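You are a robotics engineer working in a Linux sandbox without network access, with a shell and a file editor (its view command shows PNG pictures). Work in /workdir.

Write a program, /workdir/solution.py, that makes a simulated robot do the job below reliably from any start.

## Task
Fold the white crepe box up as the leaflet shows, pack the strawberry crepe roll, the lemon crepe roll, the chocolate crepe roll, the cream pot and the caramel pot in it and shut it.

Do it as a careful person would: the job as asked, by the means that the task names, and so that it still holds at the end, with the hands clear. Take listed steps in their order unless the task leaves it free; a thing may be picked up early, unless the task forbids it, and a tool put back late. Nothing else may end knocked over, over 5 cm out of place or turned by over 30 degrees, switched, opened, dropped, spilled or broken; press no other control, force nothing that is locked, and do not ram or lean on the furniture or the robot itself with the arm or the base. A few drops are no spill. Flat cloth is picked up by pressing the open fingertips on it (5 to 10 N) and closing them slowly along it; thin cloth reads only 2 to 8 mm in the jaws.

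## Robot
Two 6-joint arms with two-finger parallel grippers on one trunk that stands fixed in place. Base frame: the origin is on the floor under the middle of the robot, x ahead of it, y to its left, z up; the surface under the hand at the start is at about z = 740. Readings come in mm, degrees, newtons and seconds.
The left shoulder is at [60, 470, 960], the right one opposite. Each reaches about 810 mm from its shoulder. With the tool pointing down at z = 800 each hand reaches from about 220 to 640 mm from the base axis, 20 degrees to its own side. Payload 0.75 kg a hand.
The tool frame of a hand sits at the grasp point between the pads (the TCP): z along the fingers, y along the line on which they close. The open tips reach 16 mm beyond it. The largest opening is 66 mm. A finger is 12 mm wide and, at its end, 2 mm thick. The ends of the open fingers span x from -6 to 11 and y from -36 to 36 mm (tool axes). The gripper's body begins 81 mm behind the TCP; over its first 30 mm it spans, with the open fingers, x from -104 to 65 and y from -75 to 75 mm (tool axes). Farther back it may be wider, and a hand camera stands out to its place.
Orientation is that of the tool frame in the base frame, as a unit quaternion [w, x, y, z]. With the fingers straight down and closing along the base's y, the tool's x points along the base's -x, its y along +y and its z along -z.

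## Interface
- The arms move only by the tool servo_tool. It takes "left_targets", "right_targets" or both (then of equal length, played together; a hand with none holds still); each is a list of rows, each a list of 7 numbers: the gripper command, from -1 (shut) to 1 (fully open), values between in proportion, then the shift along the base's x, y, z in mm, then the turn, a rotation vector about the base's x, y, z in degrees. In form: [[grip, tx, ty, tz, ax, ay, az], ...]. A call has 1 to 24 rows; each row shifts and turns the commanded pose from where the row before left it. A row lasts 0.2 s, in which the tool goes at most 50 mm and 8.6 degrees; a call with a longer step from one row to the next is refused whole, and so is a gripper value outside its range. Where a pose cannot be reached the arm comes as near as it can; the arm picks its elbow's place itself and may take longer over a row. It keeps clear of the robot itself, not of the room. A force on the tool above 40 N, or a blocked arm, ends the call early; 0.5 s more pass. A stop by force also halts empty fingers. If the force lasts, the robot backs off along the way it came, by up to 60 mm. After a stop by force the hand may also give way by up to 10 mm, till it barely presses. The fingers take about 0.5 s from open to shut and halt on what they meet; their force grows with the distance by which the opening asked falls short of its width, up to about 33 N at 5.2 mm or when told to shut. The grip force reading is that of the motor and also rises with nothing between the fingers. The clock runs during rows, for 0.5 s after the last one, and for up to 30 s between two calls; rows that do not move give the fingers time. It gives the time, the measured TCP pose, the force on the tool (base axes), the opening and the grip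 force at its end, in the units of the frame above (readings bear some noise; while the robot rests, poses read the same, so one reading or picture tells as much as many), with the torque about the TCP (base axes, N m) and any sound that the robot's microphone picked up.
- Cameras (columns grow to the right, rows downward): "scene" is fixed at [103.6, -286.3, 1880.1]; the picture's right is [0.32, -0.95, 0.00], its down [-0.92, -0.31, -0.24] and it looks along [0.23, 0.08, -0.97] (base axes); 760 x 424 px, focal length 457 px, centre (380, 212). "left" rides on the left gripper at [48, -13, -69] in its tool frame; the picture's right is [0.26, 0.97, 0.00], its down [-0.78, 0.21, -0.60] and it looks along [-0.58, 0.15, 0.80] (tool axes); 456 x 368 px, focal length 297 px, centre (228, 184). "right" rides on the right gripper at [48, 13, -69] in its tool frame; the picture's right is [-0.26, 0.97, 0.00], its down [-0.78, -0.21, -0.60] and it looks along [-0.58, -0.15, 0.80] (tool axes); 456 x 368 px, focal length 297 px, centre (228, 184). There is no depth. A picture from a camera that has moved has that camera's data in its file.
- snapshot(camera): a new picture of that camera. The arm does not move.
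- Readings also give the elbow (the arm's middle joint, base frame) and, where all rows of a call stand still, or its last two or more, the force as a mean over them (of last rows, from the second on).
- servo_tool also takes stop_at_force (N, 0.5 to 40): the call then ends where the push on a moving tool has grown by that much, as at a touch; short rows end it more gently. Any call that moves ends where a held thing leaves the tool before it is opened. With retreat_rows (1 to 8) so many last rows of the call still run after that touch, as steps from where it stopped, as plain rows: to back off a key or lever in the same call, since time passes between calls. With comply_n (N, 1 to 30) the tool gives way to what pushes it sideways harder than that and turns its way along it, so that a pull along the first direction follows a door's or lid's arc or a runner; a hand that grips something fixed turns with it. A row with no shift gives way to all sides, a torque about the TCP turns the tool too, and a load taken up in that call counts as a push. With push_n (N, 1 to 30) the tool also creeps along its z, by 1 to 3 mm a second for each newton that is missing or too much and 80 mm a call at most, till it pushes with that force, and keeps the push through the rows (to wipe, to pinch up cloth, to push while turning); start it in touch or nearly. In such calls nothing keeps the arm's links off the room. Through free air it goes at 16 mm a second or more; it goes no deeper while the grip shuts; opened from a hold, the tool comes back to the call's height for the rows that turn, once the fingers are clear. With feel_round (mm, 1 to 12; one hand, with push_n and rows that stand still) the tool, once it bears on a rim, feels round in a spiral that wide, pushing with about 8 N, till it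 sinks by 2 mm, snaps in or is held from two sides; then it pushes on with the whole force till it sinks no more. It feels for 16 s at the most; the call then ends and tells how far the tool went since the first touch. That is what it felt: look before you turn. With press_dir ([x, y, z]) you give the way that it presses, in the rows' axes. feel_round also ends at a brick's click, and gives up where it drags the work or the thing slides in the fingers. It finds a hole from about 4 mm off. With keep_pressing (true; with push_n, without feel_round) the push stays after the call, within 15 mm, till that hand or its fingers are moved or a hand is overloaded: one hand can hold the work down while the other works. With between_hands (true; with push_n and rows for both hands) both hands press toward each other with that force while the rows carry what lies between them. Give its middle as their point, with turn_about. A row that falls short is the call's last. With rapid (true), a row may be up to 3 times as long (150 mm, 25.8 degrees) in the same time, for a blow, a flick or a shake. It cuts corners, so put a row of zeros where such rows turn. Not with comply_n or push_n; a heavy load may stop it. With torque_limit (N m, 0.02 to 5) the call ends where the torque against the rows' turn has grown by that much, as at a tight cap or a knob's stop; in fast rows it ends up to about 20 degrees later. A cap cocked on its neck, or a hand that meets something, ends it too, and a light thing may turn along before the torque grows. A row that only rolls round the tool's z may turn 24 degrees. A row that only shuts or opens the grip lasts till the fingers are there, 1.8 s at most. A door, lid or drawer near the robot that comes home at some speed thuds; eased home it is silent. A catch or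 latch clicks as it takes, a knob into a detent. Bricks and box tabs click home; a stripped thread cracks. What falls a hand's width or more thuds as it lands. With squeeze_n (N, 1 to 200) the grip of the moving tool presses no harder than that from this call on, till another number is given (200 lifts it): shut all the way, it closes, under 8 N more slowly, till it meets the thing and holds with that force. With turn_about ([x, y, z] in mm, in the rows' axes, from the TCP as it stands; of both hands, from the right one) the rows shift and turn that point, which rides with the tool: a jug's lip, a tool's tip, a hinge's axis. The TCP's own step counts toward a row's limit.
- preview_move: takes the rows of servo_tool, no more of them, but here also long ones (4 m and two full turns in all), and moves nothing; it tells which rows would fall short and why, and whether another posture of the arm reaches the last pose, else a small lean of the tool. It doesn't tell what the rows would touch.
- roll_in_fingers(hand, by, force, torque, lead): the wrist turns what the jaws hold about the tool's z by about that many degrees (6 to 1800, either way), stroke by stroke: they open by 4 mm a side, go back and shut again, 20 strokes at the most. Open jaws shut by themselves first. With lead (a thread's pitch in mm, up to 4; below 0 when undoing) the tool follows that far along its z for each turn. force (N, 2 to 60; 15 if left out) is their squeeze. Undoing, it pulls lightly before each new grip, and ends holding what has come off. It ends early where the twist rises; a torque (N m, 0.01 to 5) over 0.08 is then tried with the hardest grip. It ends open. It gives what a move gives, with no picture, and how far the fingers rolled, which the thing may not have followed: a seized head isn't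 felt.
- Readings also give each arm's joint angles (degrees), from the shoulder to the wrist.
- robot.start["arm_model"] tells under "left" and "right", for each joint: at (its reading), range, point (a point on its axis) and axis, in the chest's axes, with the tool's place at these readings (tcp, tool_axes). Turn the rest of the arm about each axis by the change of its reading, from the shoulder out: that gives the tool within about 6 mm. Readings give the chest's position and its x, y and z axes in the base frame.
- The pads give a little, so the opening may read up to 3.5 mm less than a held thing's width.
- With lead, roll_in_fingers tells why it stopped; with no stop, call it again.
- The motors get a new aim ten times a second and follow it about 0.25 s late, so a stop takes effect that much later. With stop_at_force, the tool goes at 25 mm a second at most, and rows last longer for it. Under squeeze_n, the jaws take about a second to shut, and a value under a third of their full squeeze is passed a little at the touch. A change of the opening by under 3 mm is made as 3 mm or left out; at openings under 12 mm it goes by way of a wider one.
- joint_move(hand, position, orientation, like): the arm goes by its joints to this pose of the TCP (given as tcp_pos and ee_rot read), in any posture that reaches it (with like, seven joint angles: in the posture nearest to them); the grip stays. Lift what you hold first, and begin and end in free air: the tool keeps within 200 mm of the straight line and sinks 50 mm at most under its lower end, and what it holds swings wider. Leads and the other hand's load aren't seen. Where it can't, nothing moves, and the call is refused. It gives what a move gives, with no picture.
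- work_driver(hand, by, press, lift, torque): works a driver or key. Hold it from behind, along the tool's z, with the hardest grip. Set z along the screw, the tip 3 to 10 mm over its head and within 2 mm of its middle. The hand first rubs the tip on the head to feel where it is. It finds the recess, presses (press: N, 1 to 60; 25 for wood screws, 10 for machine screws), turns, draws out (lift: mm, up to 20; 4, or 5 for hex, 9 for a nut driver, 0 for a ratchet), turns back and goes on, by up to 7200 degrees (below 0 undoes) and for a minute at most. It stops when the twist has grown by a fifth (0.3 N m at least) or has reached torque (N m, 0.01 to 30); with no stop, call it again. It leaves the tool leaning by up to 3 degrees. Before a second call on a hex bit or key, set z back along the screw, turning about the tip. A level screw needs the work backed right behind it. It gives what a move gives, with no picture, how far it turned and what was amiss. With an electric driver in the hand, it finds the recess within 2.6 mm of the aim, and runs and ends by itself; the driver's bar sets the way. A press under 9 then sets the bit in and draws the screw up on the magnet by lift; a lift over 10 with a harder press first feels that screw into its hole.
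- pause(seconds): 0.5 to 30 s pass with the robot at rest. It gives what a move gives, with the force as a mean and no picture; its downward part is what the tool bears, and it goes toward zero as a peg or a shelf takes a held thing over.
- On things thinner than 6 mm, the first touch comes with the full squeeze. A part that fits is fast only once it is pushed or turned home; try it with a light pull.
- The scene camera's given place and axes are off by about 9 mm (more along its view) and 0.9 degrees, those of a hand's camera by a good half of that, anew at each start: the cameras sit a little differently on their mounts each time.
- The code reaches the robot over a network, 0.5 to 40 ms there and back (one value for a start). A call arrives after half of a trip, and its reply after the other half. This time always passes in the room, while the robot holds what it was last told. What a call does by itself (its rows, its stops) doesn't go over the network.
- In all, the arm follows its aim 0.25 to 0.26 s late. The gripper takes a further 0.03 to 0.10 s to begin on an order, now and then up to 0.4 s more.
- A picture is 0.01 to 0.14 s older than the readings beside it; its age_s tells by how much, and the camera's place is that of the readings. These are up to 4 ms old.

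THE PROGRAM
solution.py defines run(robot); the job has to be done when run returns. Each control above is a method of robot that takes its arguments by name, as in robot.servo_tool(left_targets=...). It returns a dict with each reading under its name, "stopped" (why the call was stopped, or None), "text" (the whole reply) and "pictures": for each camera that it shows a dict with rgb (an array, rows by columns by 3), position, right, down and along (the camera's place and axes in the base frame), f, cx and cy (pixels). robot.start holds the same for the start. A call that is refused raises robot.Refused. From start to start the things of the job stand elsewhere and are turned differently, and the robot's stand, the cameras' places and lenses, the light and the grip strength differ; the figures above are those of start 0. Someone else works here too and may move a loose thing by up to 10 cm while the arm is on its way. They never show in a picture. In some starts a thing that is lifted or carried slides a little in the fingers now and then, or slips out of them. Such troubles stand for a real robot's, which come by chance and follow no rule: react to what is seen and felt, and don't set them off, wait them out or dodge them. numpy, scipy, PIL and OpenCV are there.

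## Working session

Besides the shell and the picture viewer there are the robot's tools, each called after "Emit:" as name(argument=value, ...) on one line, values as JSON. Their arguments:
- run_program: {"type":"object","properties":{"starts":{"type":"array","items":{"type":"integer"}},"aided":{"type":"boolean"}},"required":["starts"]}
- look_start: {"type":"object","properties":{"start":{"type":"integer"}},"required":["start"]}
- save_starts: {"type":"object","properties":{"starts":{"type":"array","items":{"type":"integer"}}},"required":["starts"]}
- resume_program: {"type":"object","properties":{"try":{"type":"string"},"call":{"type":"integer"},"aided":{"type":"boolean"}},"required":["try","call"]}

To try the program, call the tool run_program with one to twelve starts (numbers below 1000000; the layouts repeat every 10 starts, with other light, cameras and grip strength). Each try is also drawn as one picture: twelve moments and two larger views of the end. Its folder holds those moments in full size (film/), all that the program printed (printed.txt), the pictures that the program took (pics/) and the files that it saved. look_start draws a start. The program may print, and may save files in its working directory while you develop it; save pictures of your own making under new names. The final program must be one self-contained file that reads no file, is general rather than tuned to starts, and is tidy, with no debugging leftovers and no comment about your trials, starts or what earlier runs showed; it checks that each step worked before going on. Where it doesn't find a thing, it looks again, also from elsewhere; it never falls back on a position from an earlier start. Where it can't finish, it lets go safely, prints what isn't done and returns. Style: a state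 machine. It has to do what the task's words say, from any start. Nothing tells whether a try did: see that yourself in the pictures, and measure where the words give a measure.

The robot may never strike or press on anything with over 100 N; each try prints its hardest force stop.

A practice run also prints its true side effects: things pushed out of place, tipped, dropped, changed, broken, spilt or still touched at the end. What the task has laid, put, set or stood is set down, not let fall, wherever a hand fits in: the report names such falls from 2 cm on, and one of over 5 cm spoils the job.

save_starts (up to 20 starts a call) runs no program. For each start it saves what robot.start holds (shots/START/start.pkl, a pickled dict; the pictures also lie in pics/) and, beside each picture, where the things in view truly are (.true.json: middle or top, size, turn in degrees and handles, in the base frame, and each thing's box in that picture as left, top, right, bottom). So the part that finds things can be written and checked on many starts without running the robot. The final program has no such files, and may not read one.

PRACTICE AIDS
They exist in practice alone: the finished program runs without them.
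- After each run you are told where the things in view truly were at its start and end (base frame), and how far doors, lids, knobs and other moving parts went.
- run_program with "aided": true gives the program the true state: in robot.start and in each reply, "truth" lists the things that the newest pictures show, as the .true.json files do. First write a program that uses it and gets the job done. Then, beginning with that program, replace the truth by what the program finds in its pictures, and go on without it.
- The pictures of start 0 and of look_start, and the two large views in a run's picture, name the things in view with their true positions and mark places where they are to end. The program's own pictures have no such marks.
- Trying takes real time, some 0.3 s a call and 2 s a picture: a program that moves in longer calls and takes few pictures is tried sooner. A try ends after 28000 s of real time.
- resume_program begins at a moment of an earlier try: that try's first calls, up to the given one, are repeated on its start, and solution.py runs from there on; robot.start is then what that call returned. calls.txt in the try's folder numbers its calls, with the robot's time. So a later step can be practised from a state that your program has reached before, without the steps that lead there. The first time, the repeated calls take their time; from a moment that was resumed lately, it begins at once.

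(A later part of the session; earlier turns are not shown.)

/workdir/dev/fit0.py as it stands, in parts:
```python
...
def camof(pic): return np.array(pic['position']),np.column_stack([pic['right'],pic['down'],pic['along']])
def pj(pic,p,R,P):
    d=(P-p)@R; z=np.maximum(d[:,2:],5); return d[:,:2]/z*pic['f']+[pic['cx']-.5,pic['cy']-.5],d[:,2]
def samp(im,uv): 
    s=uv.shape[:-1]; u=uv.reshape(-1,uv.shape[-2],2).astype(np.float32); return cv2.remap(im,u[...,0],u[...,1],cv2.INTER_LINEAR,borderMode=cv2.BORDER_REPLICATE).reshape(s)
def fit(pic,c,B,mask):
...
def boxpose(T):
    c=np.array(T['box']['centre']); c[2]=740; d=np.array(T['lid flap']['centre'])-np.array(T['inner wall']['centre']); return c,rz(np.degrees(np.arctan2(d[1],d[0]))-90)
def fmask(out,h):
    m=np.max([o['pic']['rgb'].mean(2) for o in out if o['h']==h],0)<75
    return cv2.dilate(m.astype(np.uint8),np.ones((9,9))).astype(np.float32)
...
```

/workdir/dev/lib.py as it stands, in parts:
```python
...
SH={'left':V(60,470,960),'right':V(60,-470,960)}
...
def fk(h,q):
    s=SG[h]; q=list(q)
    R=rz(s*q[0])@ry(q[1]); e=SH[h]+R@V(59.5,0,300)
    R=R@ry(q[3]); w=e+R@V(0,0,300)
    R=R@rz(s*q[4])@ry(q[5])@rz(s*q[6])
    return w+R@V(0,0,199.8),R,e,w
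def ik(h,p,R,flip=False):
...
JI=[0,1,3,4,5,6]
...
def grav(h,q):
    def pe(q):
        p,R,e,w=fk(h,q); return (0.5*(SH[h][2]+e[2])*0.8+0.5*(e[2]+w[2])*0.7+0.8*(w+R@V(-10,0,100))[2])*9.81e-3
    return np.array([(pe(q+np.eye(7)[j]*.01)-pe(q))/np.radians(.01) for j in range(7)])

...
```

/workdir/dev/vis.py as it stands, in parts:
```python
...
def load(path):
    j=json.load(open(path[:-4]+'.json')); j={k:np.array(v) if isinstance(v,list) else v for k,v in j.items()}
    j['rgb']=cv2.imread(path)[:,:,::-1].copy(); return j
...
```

```bash
cd /workdir; python dev/fit0.py 036_start0 > /dev/null; cat > dev/fit1.py <<'E'
from fit0 import *
def E(r): return Rot.from_rotvec(np.radians(r)).as_matrix()
def model(kind,x,o):
    h=o['h']; p0,R0=camof(o['pic']); pt,Rt=o['pos'],o['R']; cp=Rt.T@(p0-pt)+x[:3]; cR=E(x[3:6])@Rt.T@R0; y=x[6:]
    q=ik(h,pt,Rt); dq=np.zeros(7)
    if 'j' in kind: dq[JI]=y[:6]; y=y[6:]
    if 'g' in kind: dq[[1,3,5]]+=y[:3]*grav(h,q)[[1,3,5]]*[.3,.5,2]; y=y[3:]
    if 'd' in kind: dq[JI]+=y[:6]*o['dir'][JI]*.3; y=y[6:]
    p,R,_,_=fk(h,q+dq)
    if 'w' in kind: p=p+y[:3]*3; R=E(y[3:6])@R; y=y[6:]
    return p+R@cp,R@cR,p+R[:,2]*16-pt-Rt[:,2]*16
if __name__=='__main__':
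  for run in sys.argv[1:]:
    T,out=pickle.load(open(f'runs/{run}/fit.pkl','rb'))
    for h in SH:
        O=[o for o in out if o['h']==h and o['inf']['sd'][:3].max()<6]
        for kind in ('j','w','jg','jd','jw','jgd'):
            n=6+sum(dict(j=6,g=3,d=6,w=6)[k] for k in kind)
            def res(x):
                r=[]
                for o in O:
                    p,R,_=model(kind,x,o); i=o['inf']; r.append(((pj(o['pic'],p,R,i['P'])[0]-i['Q'])*i['nn']).sum(1))
                return np.concatenate(r+[x[:3]/3,x[3:6]*2,x[6:]/2])
            r=least_squares(res,np.zeros(n),loss='cauchy',f_scale=1.5)
            print(run,h,kind.ljust(4),'med %.2f p90 %.2f'%(np.median(np.abs(r.fun)),np.percentile(np.abs(r.fun),90)),r.x[:6],r.x[6:])
E
python dev/fit1.py 036_start3 036_start0
```

```text
036_start3 left j    med 0.62 p90 1.48 [-10.6   7.9   3.2   0.    0.3  -0. ] [-0.9 -0.2  0.   3.1 -0.2  0.8]
036_start3 left w    med 0.97 p90 4.27 [-12.8   8.3  -0.8  -0.4   0.6   3.2] [ 0.1 -0.6 -0.6 -2.8  1.9  6.4]
036_start3 left jg   med 0.47 p90 1.35 [-10.9   7.8   3.    0.    0.4  -0. ] [-0.9 -0.9  0.4  3.1 -0.3  0.8 -0.3  0.2 -0.2]
036_start3 left jd   med 0.50 p90 1.42 [-10.9   7.8   3.1   0.    0.4  -0. ] [-0.9 -0.2  0.1  3.2 -0.3  0.8  0.   0.1 -0.1 -0.2 -0.   0. ]
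036_start3 left jw   med 0.39 p90 1.27 [-11.7   7.5   2.8  -0.1   0.5  -0.1] [-1.1 -0.4 -0.3  3.  -0.2  0.6 -1.5 -0.  -1.3  0.   0.2 -0. ]
036_start3 left jgd  med 0.48 p90 1.34 [-10.9   7.8   3.5   0.1   0.5  -0. ] [-0.9 -0.8  0.5  3.1 -0.3  0.8 -0.2  0.2 -0.3  0.  -0.  -0.1 -0.1  0.   0. ]
036_start3 right j    med 0.58 p90 2.12 [-9.8  2.3  7.5 -0.2  0.5 -0. ] [ 1.7  0.  -0.2 -3.4 -1.1  1.6]
036_start3 right w    med 0.95 p90 5.93 [-11.1   2.2  -4.3  -0.4   0.3   5.5] [-2.2  3.1 -4.7 -2.1 -4.2  6.9]
036_start3 right jg   med 0.51 p90 1.73 [-11.9   2.1   6.7  -0.3   0.8  -0. ] [ 1.6 -1.1  1.2 -3.2 -1.3  1.5 -0.5  0.7 -0. ]
036_start3 right jd   med 0.41 p90 1.53 [-11.5   1.8   9.2  -0.3   0.6   0. ] [ 1.7 -0.4  0.3 -3.2 -1.3  1.5  0.1  0.4 -0.  -0.2 -0.4  0.3]
036_start3 right jw   med 0.36 p90 1.19 [-10.1  -0.3   5.2  -0.2   0.6  -0. ] [-0.5 -0.  -0.8 -2.8 -0.8  1.7 -4.8  4.1 -2.  -0.6 -0.1  2.4]
036_start3 right jgd  med 0.43 p90 1.29 [-11.9   1.8   6.6  -0.3   0.7  -0. ] [ 1.6 -0.3  0.4 -3.1 -1.3  1.4 -0.1  0.1  0.3  0.2  0.3 -0.1 -0.1 -0.4  0.1]
036_start0 left j    med 0.65 p90 2.04 [-4.1  1.7 -5.3  0.5  0.1 -0.1] [-0.   0.4 -0.5 -0.8  1.4 -0.8]
036_start0 left w    med 0.94 p90 2.86 [-3.1  3.7  0.5  0.9 -0.2  0.7] [ 0.2  1.   1.9  1.4  0.7 -0.8]
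036_start0 left jg   med 0.39 p90 1.56 [-3.3  0.8 -3.8  0.3 -0.1  0. ] [-0.1  1.6 -0.7 -0.7  2.  -0.8  0.4  0.4 -0.1]
036_start0 left jd   med 0.47 p90 1.41 [-3.   1.7 -4.1  0.4 -0.2  0. ] [ 0.1  0.6 -0.9 -0.8  1.7 -0.6 -0.2 -0.7 -0.3  0.1 -0.1 -0.3]
036_start0 left jw   med 0.36 p90 1.46 [-3.4  0.5 -4.4  0.3 -0.   0. ] [ 0.3 -0.2  0.1 -0.7  1.8 -0.5  2.4 -0.2 -0.7 -0.1  0.2  0.1]
036_start0 left jgd  med 0.40 p90 1.43 [-3.4  1.4 -2.7  0.4 -0.1  0. ] [-0.1  0.7 -0.  -0.7  2.1 -0.7  0.1  0.8 -0.4 -0.2 -0.3 -0.  -0.   0.3 -0.1]
036_start0 right j    med 0.30 p90 1.17 [-3.9 -4.6  5.4  0.2 -0.3 -0. ] [-1.3 -0.3  0.3  3.5  0.2 -2.6]
036_start0 right w    med 0.84 p90 5.75 [-12.5  -6.3  11.1   0.5   0.6  -6.1] [ 1.1 -2.9  1.7  3.5  3.2 -6.5]
036_start0 right jg   med 0.29 p90 1.19 [-4.  -4.6  5.4  0.2 -0.3 -0.1] [-1.3 -0.4  0.3  3.5  0.2 -2.6 -0.1  0.   0. ]
036_start0 right jd   med 0.24 p90 1.22 [-3.9 -4.4  5.3  0.2 -0.4 -0.1] [-1.3 -0.3  0.3  3.5  0.2 -2.6  0.  -0.1 -0.2 -0.  -0.1  0.2]
036_start0 right jw   med 0.25 p90 1.15 [-4.5 -4.   5.3  0.3 -0.3 -0.1] [-1.3  0.   0.1  3.6  0.3 -2.4  0.1 -0.4  0.4  0.1 -0.2  0.3]
036_start0 right jgd  med 0.24 p90 1.21 [-3.8 -4.5  5.2  0.2 -0.4 -0.1] [-1.3 -0.4  0.3  3.5  0.2 -2.5 -0.1  0.   0.   0.  -0.2 -0.2 -0.  -0.1  0.2]
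```

```bash
cd /workdir; cat > tmp/tips.py <<'E'
import sys; sys.path.insert(0,'dev')
from fit1 import *
X={('036_start3','left'):[-10.9,7.8,3.1,0,.4,0],('036_start3','right'):[-11.5,1.8,8,-.3,.6,0],('036_start0','left'):[-3.2,1.2,-4,.4,-.1,0],('036_start0','right'):[-3.9,-4.5,5.3,.2,-.3,-.1]}
ims=[]
for (run,h),x in X.items():
    T,out=pickle.load(open(f'runs/{run}/fit.pkl','rb')); O=[o for o in out if o['h']==h]; o=O[0]
    im=np.max([o['pic']['rgb'] for o in O],0)[:,:,::-1]; im=(255*(im/255.)**.6).astype(np.uint8)
    p0,R0=camof(o['pic']); cp=o['R'].T@(p0-o['pos']); cR=o['R'].T@R0; print(cp,o['pic']['f'],o['pic']['cx'],o['pic']['cy'])
    S=3; im=cv2.resize(im,None,fx=S,fy=S,interpolation=cv2.INTER_CUBIC)
    for xx,col in ((np.zeros(6),(255,0,0)),(np.array(x),(0,0,255))):
        for s in (1,-1):
            P=np.array([[-30,s*33,-62],[-6,s*33,16],[6,s*33,16],[6+.3*40,s*33,-24]],float); uv=(pj(o['pic'],cp+xx[:3],E(xx[3:])@cR,P)[0]+.5)*S
            cv2.polylines(im,[uv.astype(np.int32)],False,col,1)
    ims.append(im[150:800,100:1300])
cv2.imwrite('tmp/m1.png',cv2.resize(np.vstack([np.hstack(ims[:2]),np.hstack(ims[2:])]),None,fx=.7,fy=.7,interpolation=cv2.INTER_AREA))
E
python tmp/tips.py
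```

```text
[ 49.5 -13.4 -67.6] 296.8 228.0 184.0
[ 47.4  12.2 -69.7] 296.8 228.0 184.0
[ 47.8 -12.5 -69.1] 296.8 228.0 184.0
[ 47.6  13.5 -70. ] 296.8 228.0 184.0
```

View /workdir/tmp/m1.png

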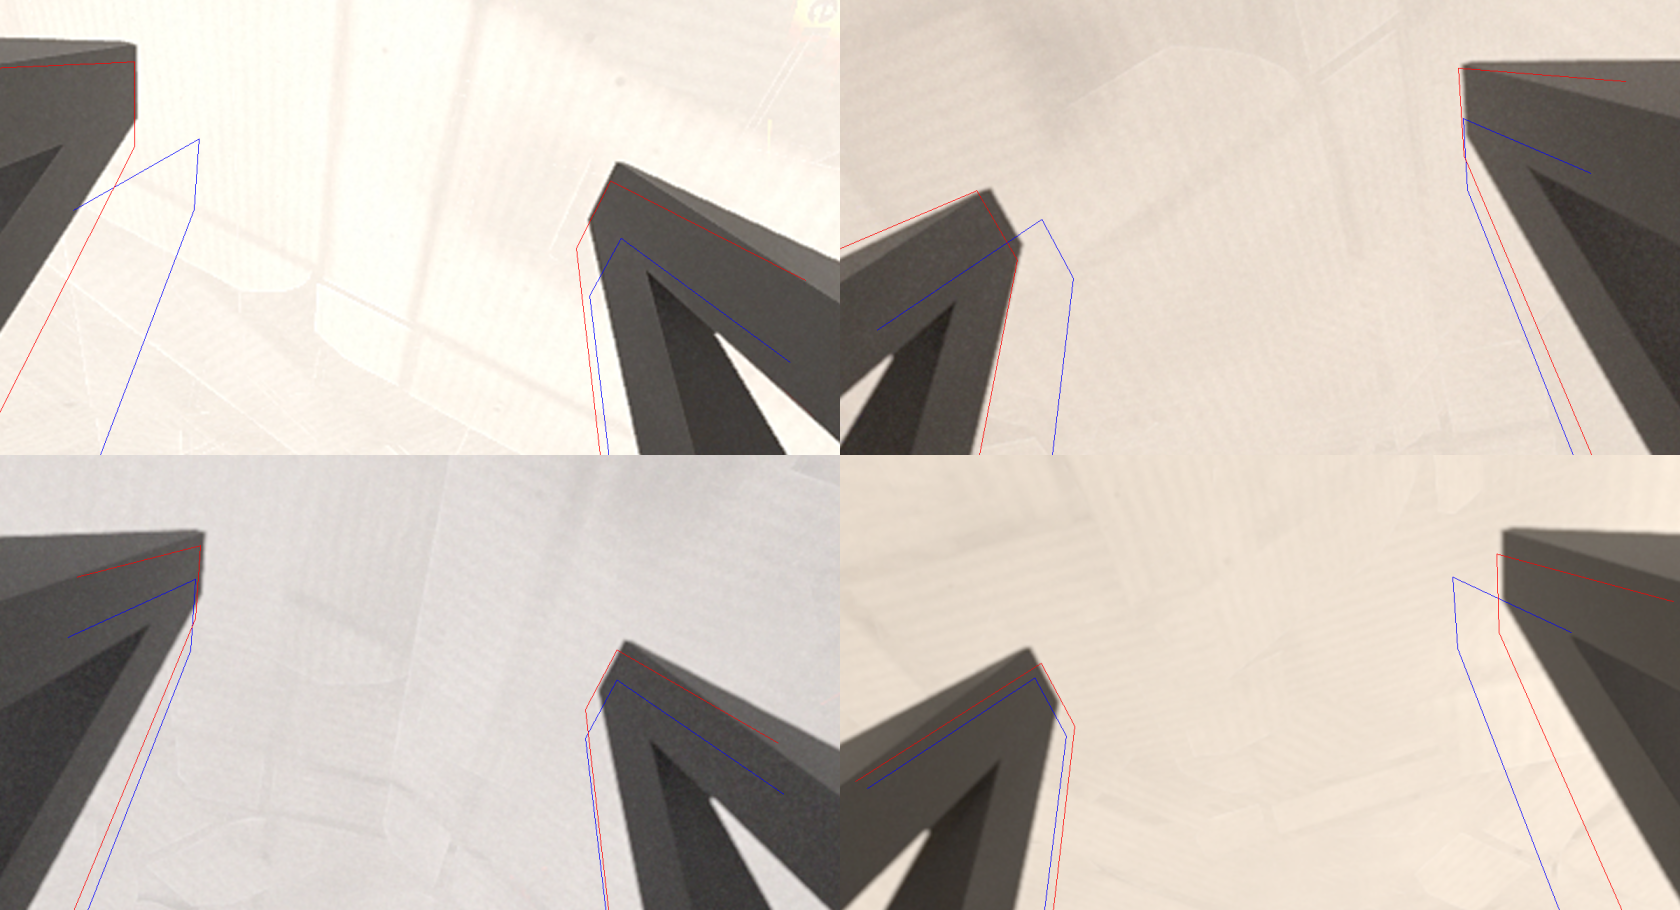

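```bash
cd /workdir; cat > tmp/mos.py <<'E'
import sys; sys.path.insert(0,'dev')
from fit1 import *
s=.4; X=np.arange(-165,165,s); Y=np.arange(-228,416,s); G=np.stack([*np.meshgrid(X,Y,indexing='ij'),np.full((len(X),len(Y)),3.2)],-1)
acc=np.zeros(G.shape[:2]); wt=acc+1e-12
for run in ('036_start3','036_start0'):
    T,out=pickle.load(open(f'runs/{run}/fit.pkl','rb')); c,B=boxpose(T); P=(c+G@B.T).reshape(-1,3)
    for h in SH:
        O=[o for o in out if o['h']==h and o['inf']['sd'][:3].max()<6]; M=fmask(out,h); kind='jgd'
        def res(x):
            r=[]
            for o in O:
                p,R,_=model(kind,x,o); i=o['inf']; r.append(((pj(o['pic'],p,R,i['P'])[0]-i['Q'])*i['nn']).sum(1))
            return np.concatenate(r+[x[:3]/3,x[3:6]*2,x[6:]/2])
        x=least_squares(res,np.zeros(21),loss='cauchy',f_scale=1.5).x
        for o in O:
            p,R,_=model(kind,x,o); uv,z=pj(o['pic'],p,R,P); uv=uv.reshape(*G.shape[:2],2); z=z.reshape(G.shape[:2])
            g=o['pic']['rgb'].mean(2).astype(np.float32); g/=np.percentile(g,90)
            w=(samp(M,uv)<.5)*(uv[...,0]>2)*(uv[...,0]<453)*(uv[...,1]>2)*(uv[...,1]<365)*(z>20)*(150/np.linalg.norm(P-p,axis=1).reshape(z.shape))**8
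            acc+=w*samp(g,uv); wt+=w
im=np.clip(acc/wt*230,0,255).astype(np.uint8); np.save('tmp/mos.npy',im); im=cv2.cvtColor(im,cv2.COLOR_GRAY2BGR)
for x in range(-160,161,20):
    for y in range(-220,411,20): cv2.circle(im,(int((y+228)/s),int((x+165)/s)),1,(0,0,255) if x%100==0 or y%100==0 else (255,0,0),-1)
cv2.imwrite('tmp/m1.png',im)
g=np.load('tmp/mos.npy').astype(float)
def edgeX(y,sg):
    r=g[:,int((y+228)/s)]; r=r if sg>0 else r[::-1]; d=r[:-4]-r[4:]; i0=int((165+70)/s); k=i0+d[i0:].argmax(); return round(-165+(k+2)*s,1)
print([(y,edgeX(y,1),edgeX(y,-1)) for y in list(range(164,232,4))+list(range(240,310,20))+list(range(304,364,6))+list(range(366,408,8))])
print([(y,edgeX(y,1),edgeX(y,-1)) for y in (-210,-190,-170,-163,-160,-155,-150,-145,-140,-135,-120,-108,-100,0,100,108,120,135,140,145,150,155,160)])
def edgeY(x,sg):
    r=g[int((x+165)/s)]; i0,i1=(int((228+130)/s),int((228+175)/s)) if sg==1 else (int((228+385)/s),len(r)-5) if sg==2 else (2,int(95/s)); d=(r[:-4]-r[4:])*np.sign(sg); k=i0+d[i0:i1].argmax(); return round(-228+(k+2)*s,1)
print([(x,edgeY(x,-1)) for x in (-135,-120,-100,-90,-60,-20,0,20,60,90,100,120,135)],[(x,edgeY(x,1)) for x in (-135,-125,125,135)],[(x,edgeY(x,2)) for x in (-70,0,70)])
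E
python tmp/mos.py
```

```text
[(164, np.float64(96.2), np.float64(96.2)), (168, np.float64(105.0), np.float64(106.2)), (172, np.float64(111.4), np.float64(113.0)), (176, np.float64(115.0), np.float64(117.0)), (180, np.float64(119.0), np.float64(120.6)), (184, np.float64(122.6), np.float64(123.8)), (188, np.float64(125.0), np.float64(126.2)), (192, np.float64(127.0), np.float64(129.0)), (196, np.float64(130.2), np.float64(131.4)), (200, np.float64(132.2), np.float64(132.6)), (204, np.float64(133.4), np.float64(134.6)), (208, np.float64(135.8), np.float64(137.0)), (212, np.float64(137.8), np.float64(139.0)), (216, np.float64(139.4), np.float64(139.4)), (220, np.float64(139.4), np.float64(141.4)), (224, np.float64(139.4), np.float64(141.8)), (228, np.float64(139.4), np.float64(141.8)), (240, np.float64(139.4), np.float64(141.8)), (260, np.float64(139.4), np.float64(141.8)), (280, np.float64(139.4), np.float64(141.8)), (300, np.float64(139.0), np.float64(141.8)), (304, np.float64(139.0), np.float64(141.8)), (310, np.float64(139.0), np.float64(141.8)), (316, np.float64(139.0), np.float64(141.8)), (322, np.float64(139.0), np.float64(141.8)), (328, np.float64(139.0), np.float64(141.8)), (334, np.float64(139.0), np.float64(141.8)), (340, np.float64(137.4), np.float64(136.6)), (346, np.float64(143.4), np.float64(122.6)), (352, np.float64(143.4), np.float64(106.2)), (358, np.float64(94.6), np.float64(97.4)), (366, np.float64(143.0), np.float64(91.0)), (374, np.float64(141.8), np.float64(89.0)), (382, np.float64(141.4), np.float64(86.6)), (390, np.float64(141.0), np.float64(84.6)), (398, np.float64(83.0), np.float64(82.6)), (406, np.float64(81.0), np.float64(80.6))]
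[(-210, np.float64(96.2), np.float64(95.8)), (-190, np.float64(97.4), np.float64(97.0)), (-170, np.float64(137.4), np.float64(97.8)), (-163, np.float64(137.8), np.float64(98.2)), (-160, np.float64(143.8), np.float64(98.2)), (-155, np.float64(146.6), np.float64(102.6)), (-150, np.float64(149.0), np.float64(102.6)), (-145, np.float64(151.4), np.float64(102.6)), (-140, np.float64(152.6), np.float64(102.6)), (-135, np.float64(152.6), np.float64(102.6)), (-120, np.float64(152.6), np.float64(102.6)), (-108, np.float64(152.6), np.float64(101.8)), (-100, np.float64(154.6), np.float64(154.2)), (0, np.float64(154.2), np.float64(154.2)), (100, np.float64(154.2), np.float64(154.2)), (108, np.float64(152.6), np.float64(101.0)), (120, np.float64(152.6), np.float64(101.0)), (135, np.float64(150.6), np.float64(101.4)), (140, np.float64(150.6), np.float64(101.0)), (145, np.float64(149.4), np.float64(101.0)), (150, np.float64(147.0), np.float64(101.0)), (155, np.float64(144.6), np.float64(100.2)), (160, np.float64(141.8), np.float64(143.8))]
[(-135, np.float64(-161.6)), (-120, np.float64(-162.0)), (-100, np.float64(-159.2)), (-90, np.float64(-216.8)), (-60, np.float64(-220.0)), (-20, np.float64(-216.8)), (0, np.float64(-216.4)), (20, np.float64(-216.8)), (60, np.float64(-219.6)), (90, np.float64(-216.4)), (100, np.float64(-160.0)), (120, np.float64(-162.4)), (135, np.float64(-162.0))] [(-135, np.float64(162.4)), (-125, np.float64(162.8)), (125, np.float64(162.8)), (135, np.float64(162.8))] [(-70, np.float64(407.2)), (0, np.float64(406.8)), (70, np.float64(407.2))]
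```

View /workdir/tmp/m1.png

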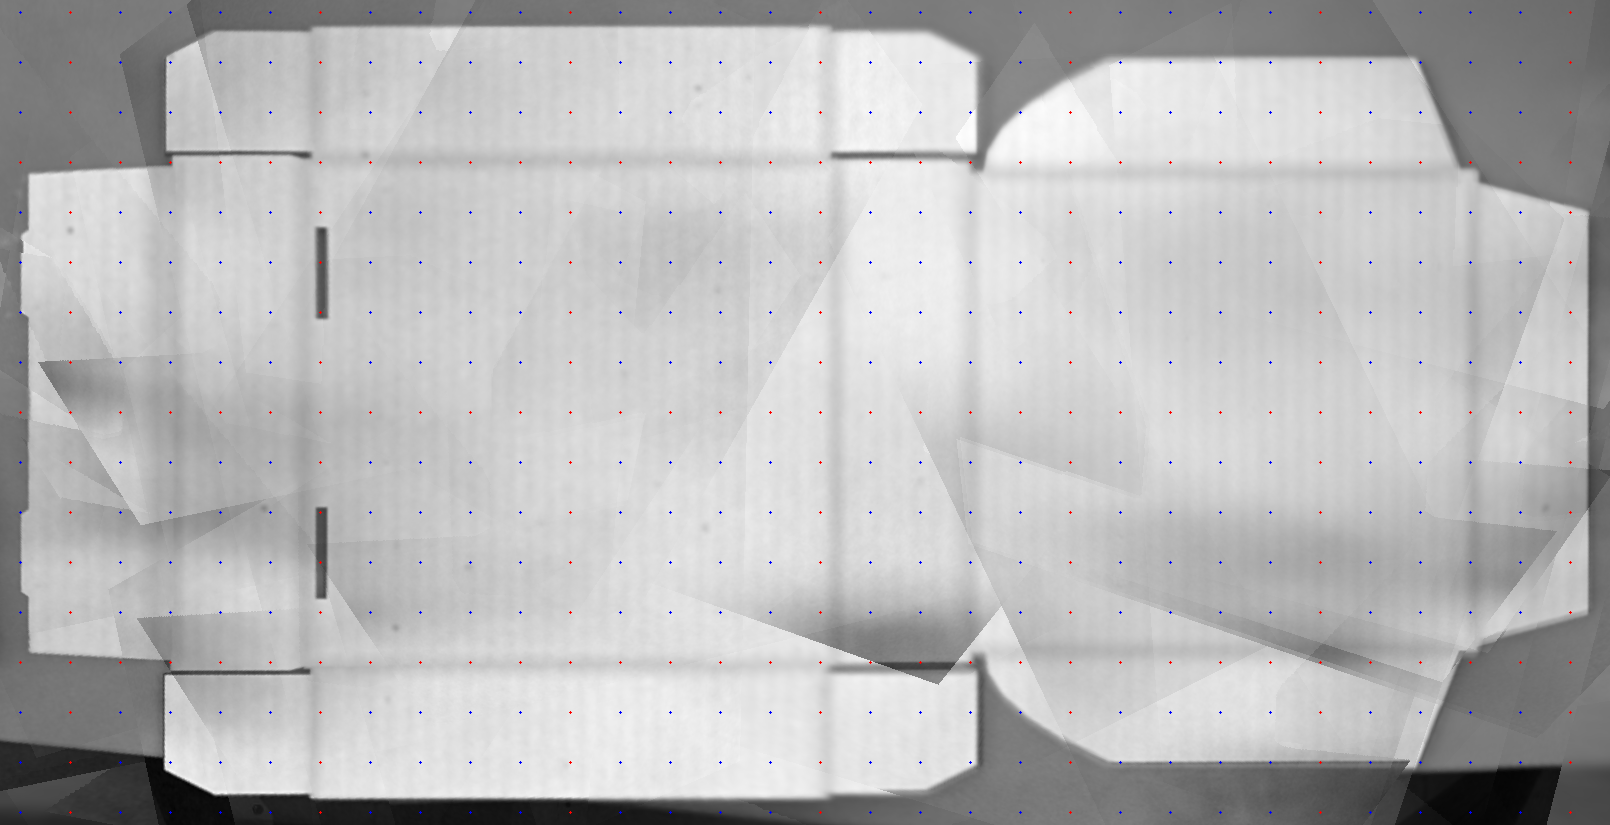

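```bash
cd /workdir; head -3 runs/034_start0/calls.txt; tail -1 runs/034_start0/calls.txt; python - <<'E'
import pickle
for s in range(20):
    d=pickle.load(open(f'shots/{s}/start.pkl','rb')); c=d['pictures']['scene']
    print(s,d['chest position'],d['chest axes'][0],[round(v) for v in c['position']],round(c['f']),round(d['pictures']['left']['f']),round(d['pictures']['right']['f']),c['rgb'].shape,d['left_tcp_pos'],d['right_tcp_pos'])
print(d.keys(), c.keys())
E
```

```text
1 2.5 s servo_tool
2 2.6 s snapshot
3 4.3 s servo_tool
137 725.3 s servo_tool
0 [-0.1, 0.0, 960.0] [1.0, 0.0, 0.0] [104, -286, 1880] 457 297 297 (424, 760, 3) [313.7, 163.5, 1069.6] [319.7, -150.0, 1051.9]
1 [-0.1, -0.0, 960.2] [1.0, 0.0, 0.0] [140, 419, 1658] 366 297 297 (424, 760, 3) [275.5, 85.7, 1067.3] [407.4, -285.7, 1049.5]
2 [-0.1, -0.1, 960.0] [1.0, 0.0, 0.0] [62, 164, 1836] 523 297 297 (424, 760, 3) [340.4, 91.5, 984.5] [457.7, -325.7, 1009.1]
3 [0.2, -0.2, 960.2] [1.0, 0.0, 0.0] [182, 198, 1844] 410 297 297 (424, 760, 3) [277.2, 80.1, 1063.7] [264.9, -114.8, 1071.4]
4 [0.0, -0.2, 960.0] [1.0, 0.0004, 0.0] [238, 135, 1845] 411 297 297 (424, 760, 3) [323.9, 140.1, 1050.0] [274.9, -88.5, 1062.1]
5 [-0.1, 0.2, 960.1] [1.0, 0.0004, 0.0] [109, -101, 1881] 582 297 297 (424, 760, 3) [325.7, 136.0, 996.9] [354.0, -221.0, 1000.8]
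6 [0.0, -0.2, 960.1] [1.0, 0.0, 0.0] [-18, -22, 2158] 582 297 297 (424, 760, 3) [282.7, 59.6, 1059.2] [443.6, -252.1, 974.4]
7 [0.1, -0.1, 960.1] [1.0, 0.0, 0.0] [127, 75, 1894] 554 297 297 (424, 760, 3) [332.1, 119.0, 995.3] [330.2, -123.8, 997.2]
8 [0.0, 0.1, 960.0] [1.0, 0.0, 0.0] [149, 15, 1837] 582 297 297 (424, 760, 3) [379.7, 171.8, 982.5] [277.5, -80.6, 1069.1]
9 [-0.1, 0.0, 960.0] [1.0, 0.0, 0.0] [154, -113, 1875] 582 297 297 (424, 760, 3) [333.7, 113.5, 1043.9] [399.2, -212.3, 993.7]
10 [-0.2, 0.1, 960.0] [1.0, 0.0, 0.0] [161, -44, 1932] 548 297 297 (424, 760, 3) [434.9, 218.2, 966.9] [416.3, -217.2, 997.2]
11 [-0.1, 0.1, 959.9] [1.0, 0.0, 0.0] [87, -353, 2112] 582 297 297 (424, 760, 3) [337.3, 102.0, 995.0] [379.4, -245.0, 1039.2]
12 [-0.1, 0.1, 960.0] [1.0, 0.0004, 0.0] [-98, -248, 2155] 582 297 297 (424, 760, 3) [286.3, 32.6, 1065.4] [353.4, -222.8, 1033.8]
13 [0.2, 0.0, 960.1] [1.0, 0.0004, 0.0] [-5, -323, 2143] 582 297 297 (424, 760, 3) [389.2, 148.0, 970.5] [373.6, -184.4, 1000.2]
14 [-0.1, -0.0, 960.0] [1.0, 0.0, 0.0] [85, 104, 2171] 582 297 297 (424, 760, 3) [364.8, 202.4, 980.9] [384.0, -160.9, 980.8]
15 [0.0, -0.2, 960.3] [1.0, 0.0, 0.0] [-631, -1697, 2281] 582 297 297 (424, 760, 3) [335.9, 108.1, 997.4] [306.1, -736.6, 1042.0]
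16 [-0.1, 0.1, 960.0] [1.0, 0.0004, 0.0] [223, -892, 1409] 465 297 297 (424, 760, 3) [345.2, 70.9, 990.9] [344.5, -236.0, 1040.0]
17 [0.1, -0.1, 960.0] [1.0, 0.0, 0.0] [56, 136, 1868] 534 297 297 (424, 760, 3) [325.4, 137.2, 994.1] [361.8, -208.6, 1056.9]
18 [-0.2, -0.1, 960.0] [1.0, 0.0, 0.0] [142, 78, 1837] 550 297 297 (424, 760, 3) [320.9, 147.1, 1006.3] [340.9, -89.6, 996.3]
19 [-0.0, 0.0, 960.0] [1.0, 0.0, 0.0] [81, 606, 1613] 384 297 297 (424, 760, 3) [276.6, 83.4, 1070.4] [366.3, -199.5, 991.5]
dict_keys(['stopped', 'text', 't', 'left_tcp_pos', 'left_ee_rot', 'left_force', 'left_ft_torque', 'left_opening', 'left_grasp_force', 'left_joint angles', 'left_elbow', 'right_tcp_pos', 'right_ee_rot', 'right_force', 'right_ft_torque', 'right_opening', 'right_grasp_force', 'right_joint angles', 'right_elbow', 'chest position', 'chest axes', 'pictures', 'arm_model']) dict_keys(['position', 'right', 'down', 'along', 'f', 'cx', 'cy', 'age_s', 'rgb'])
```

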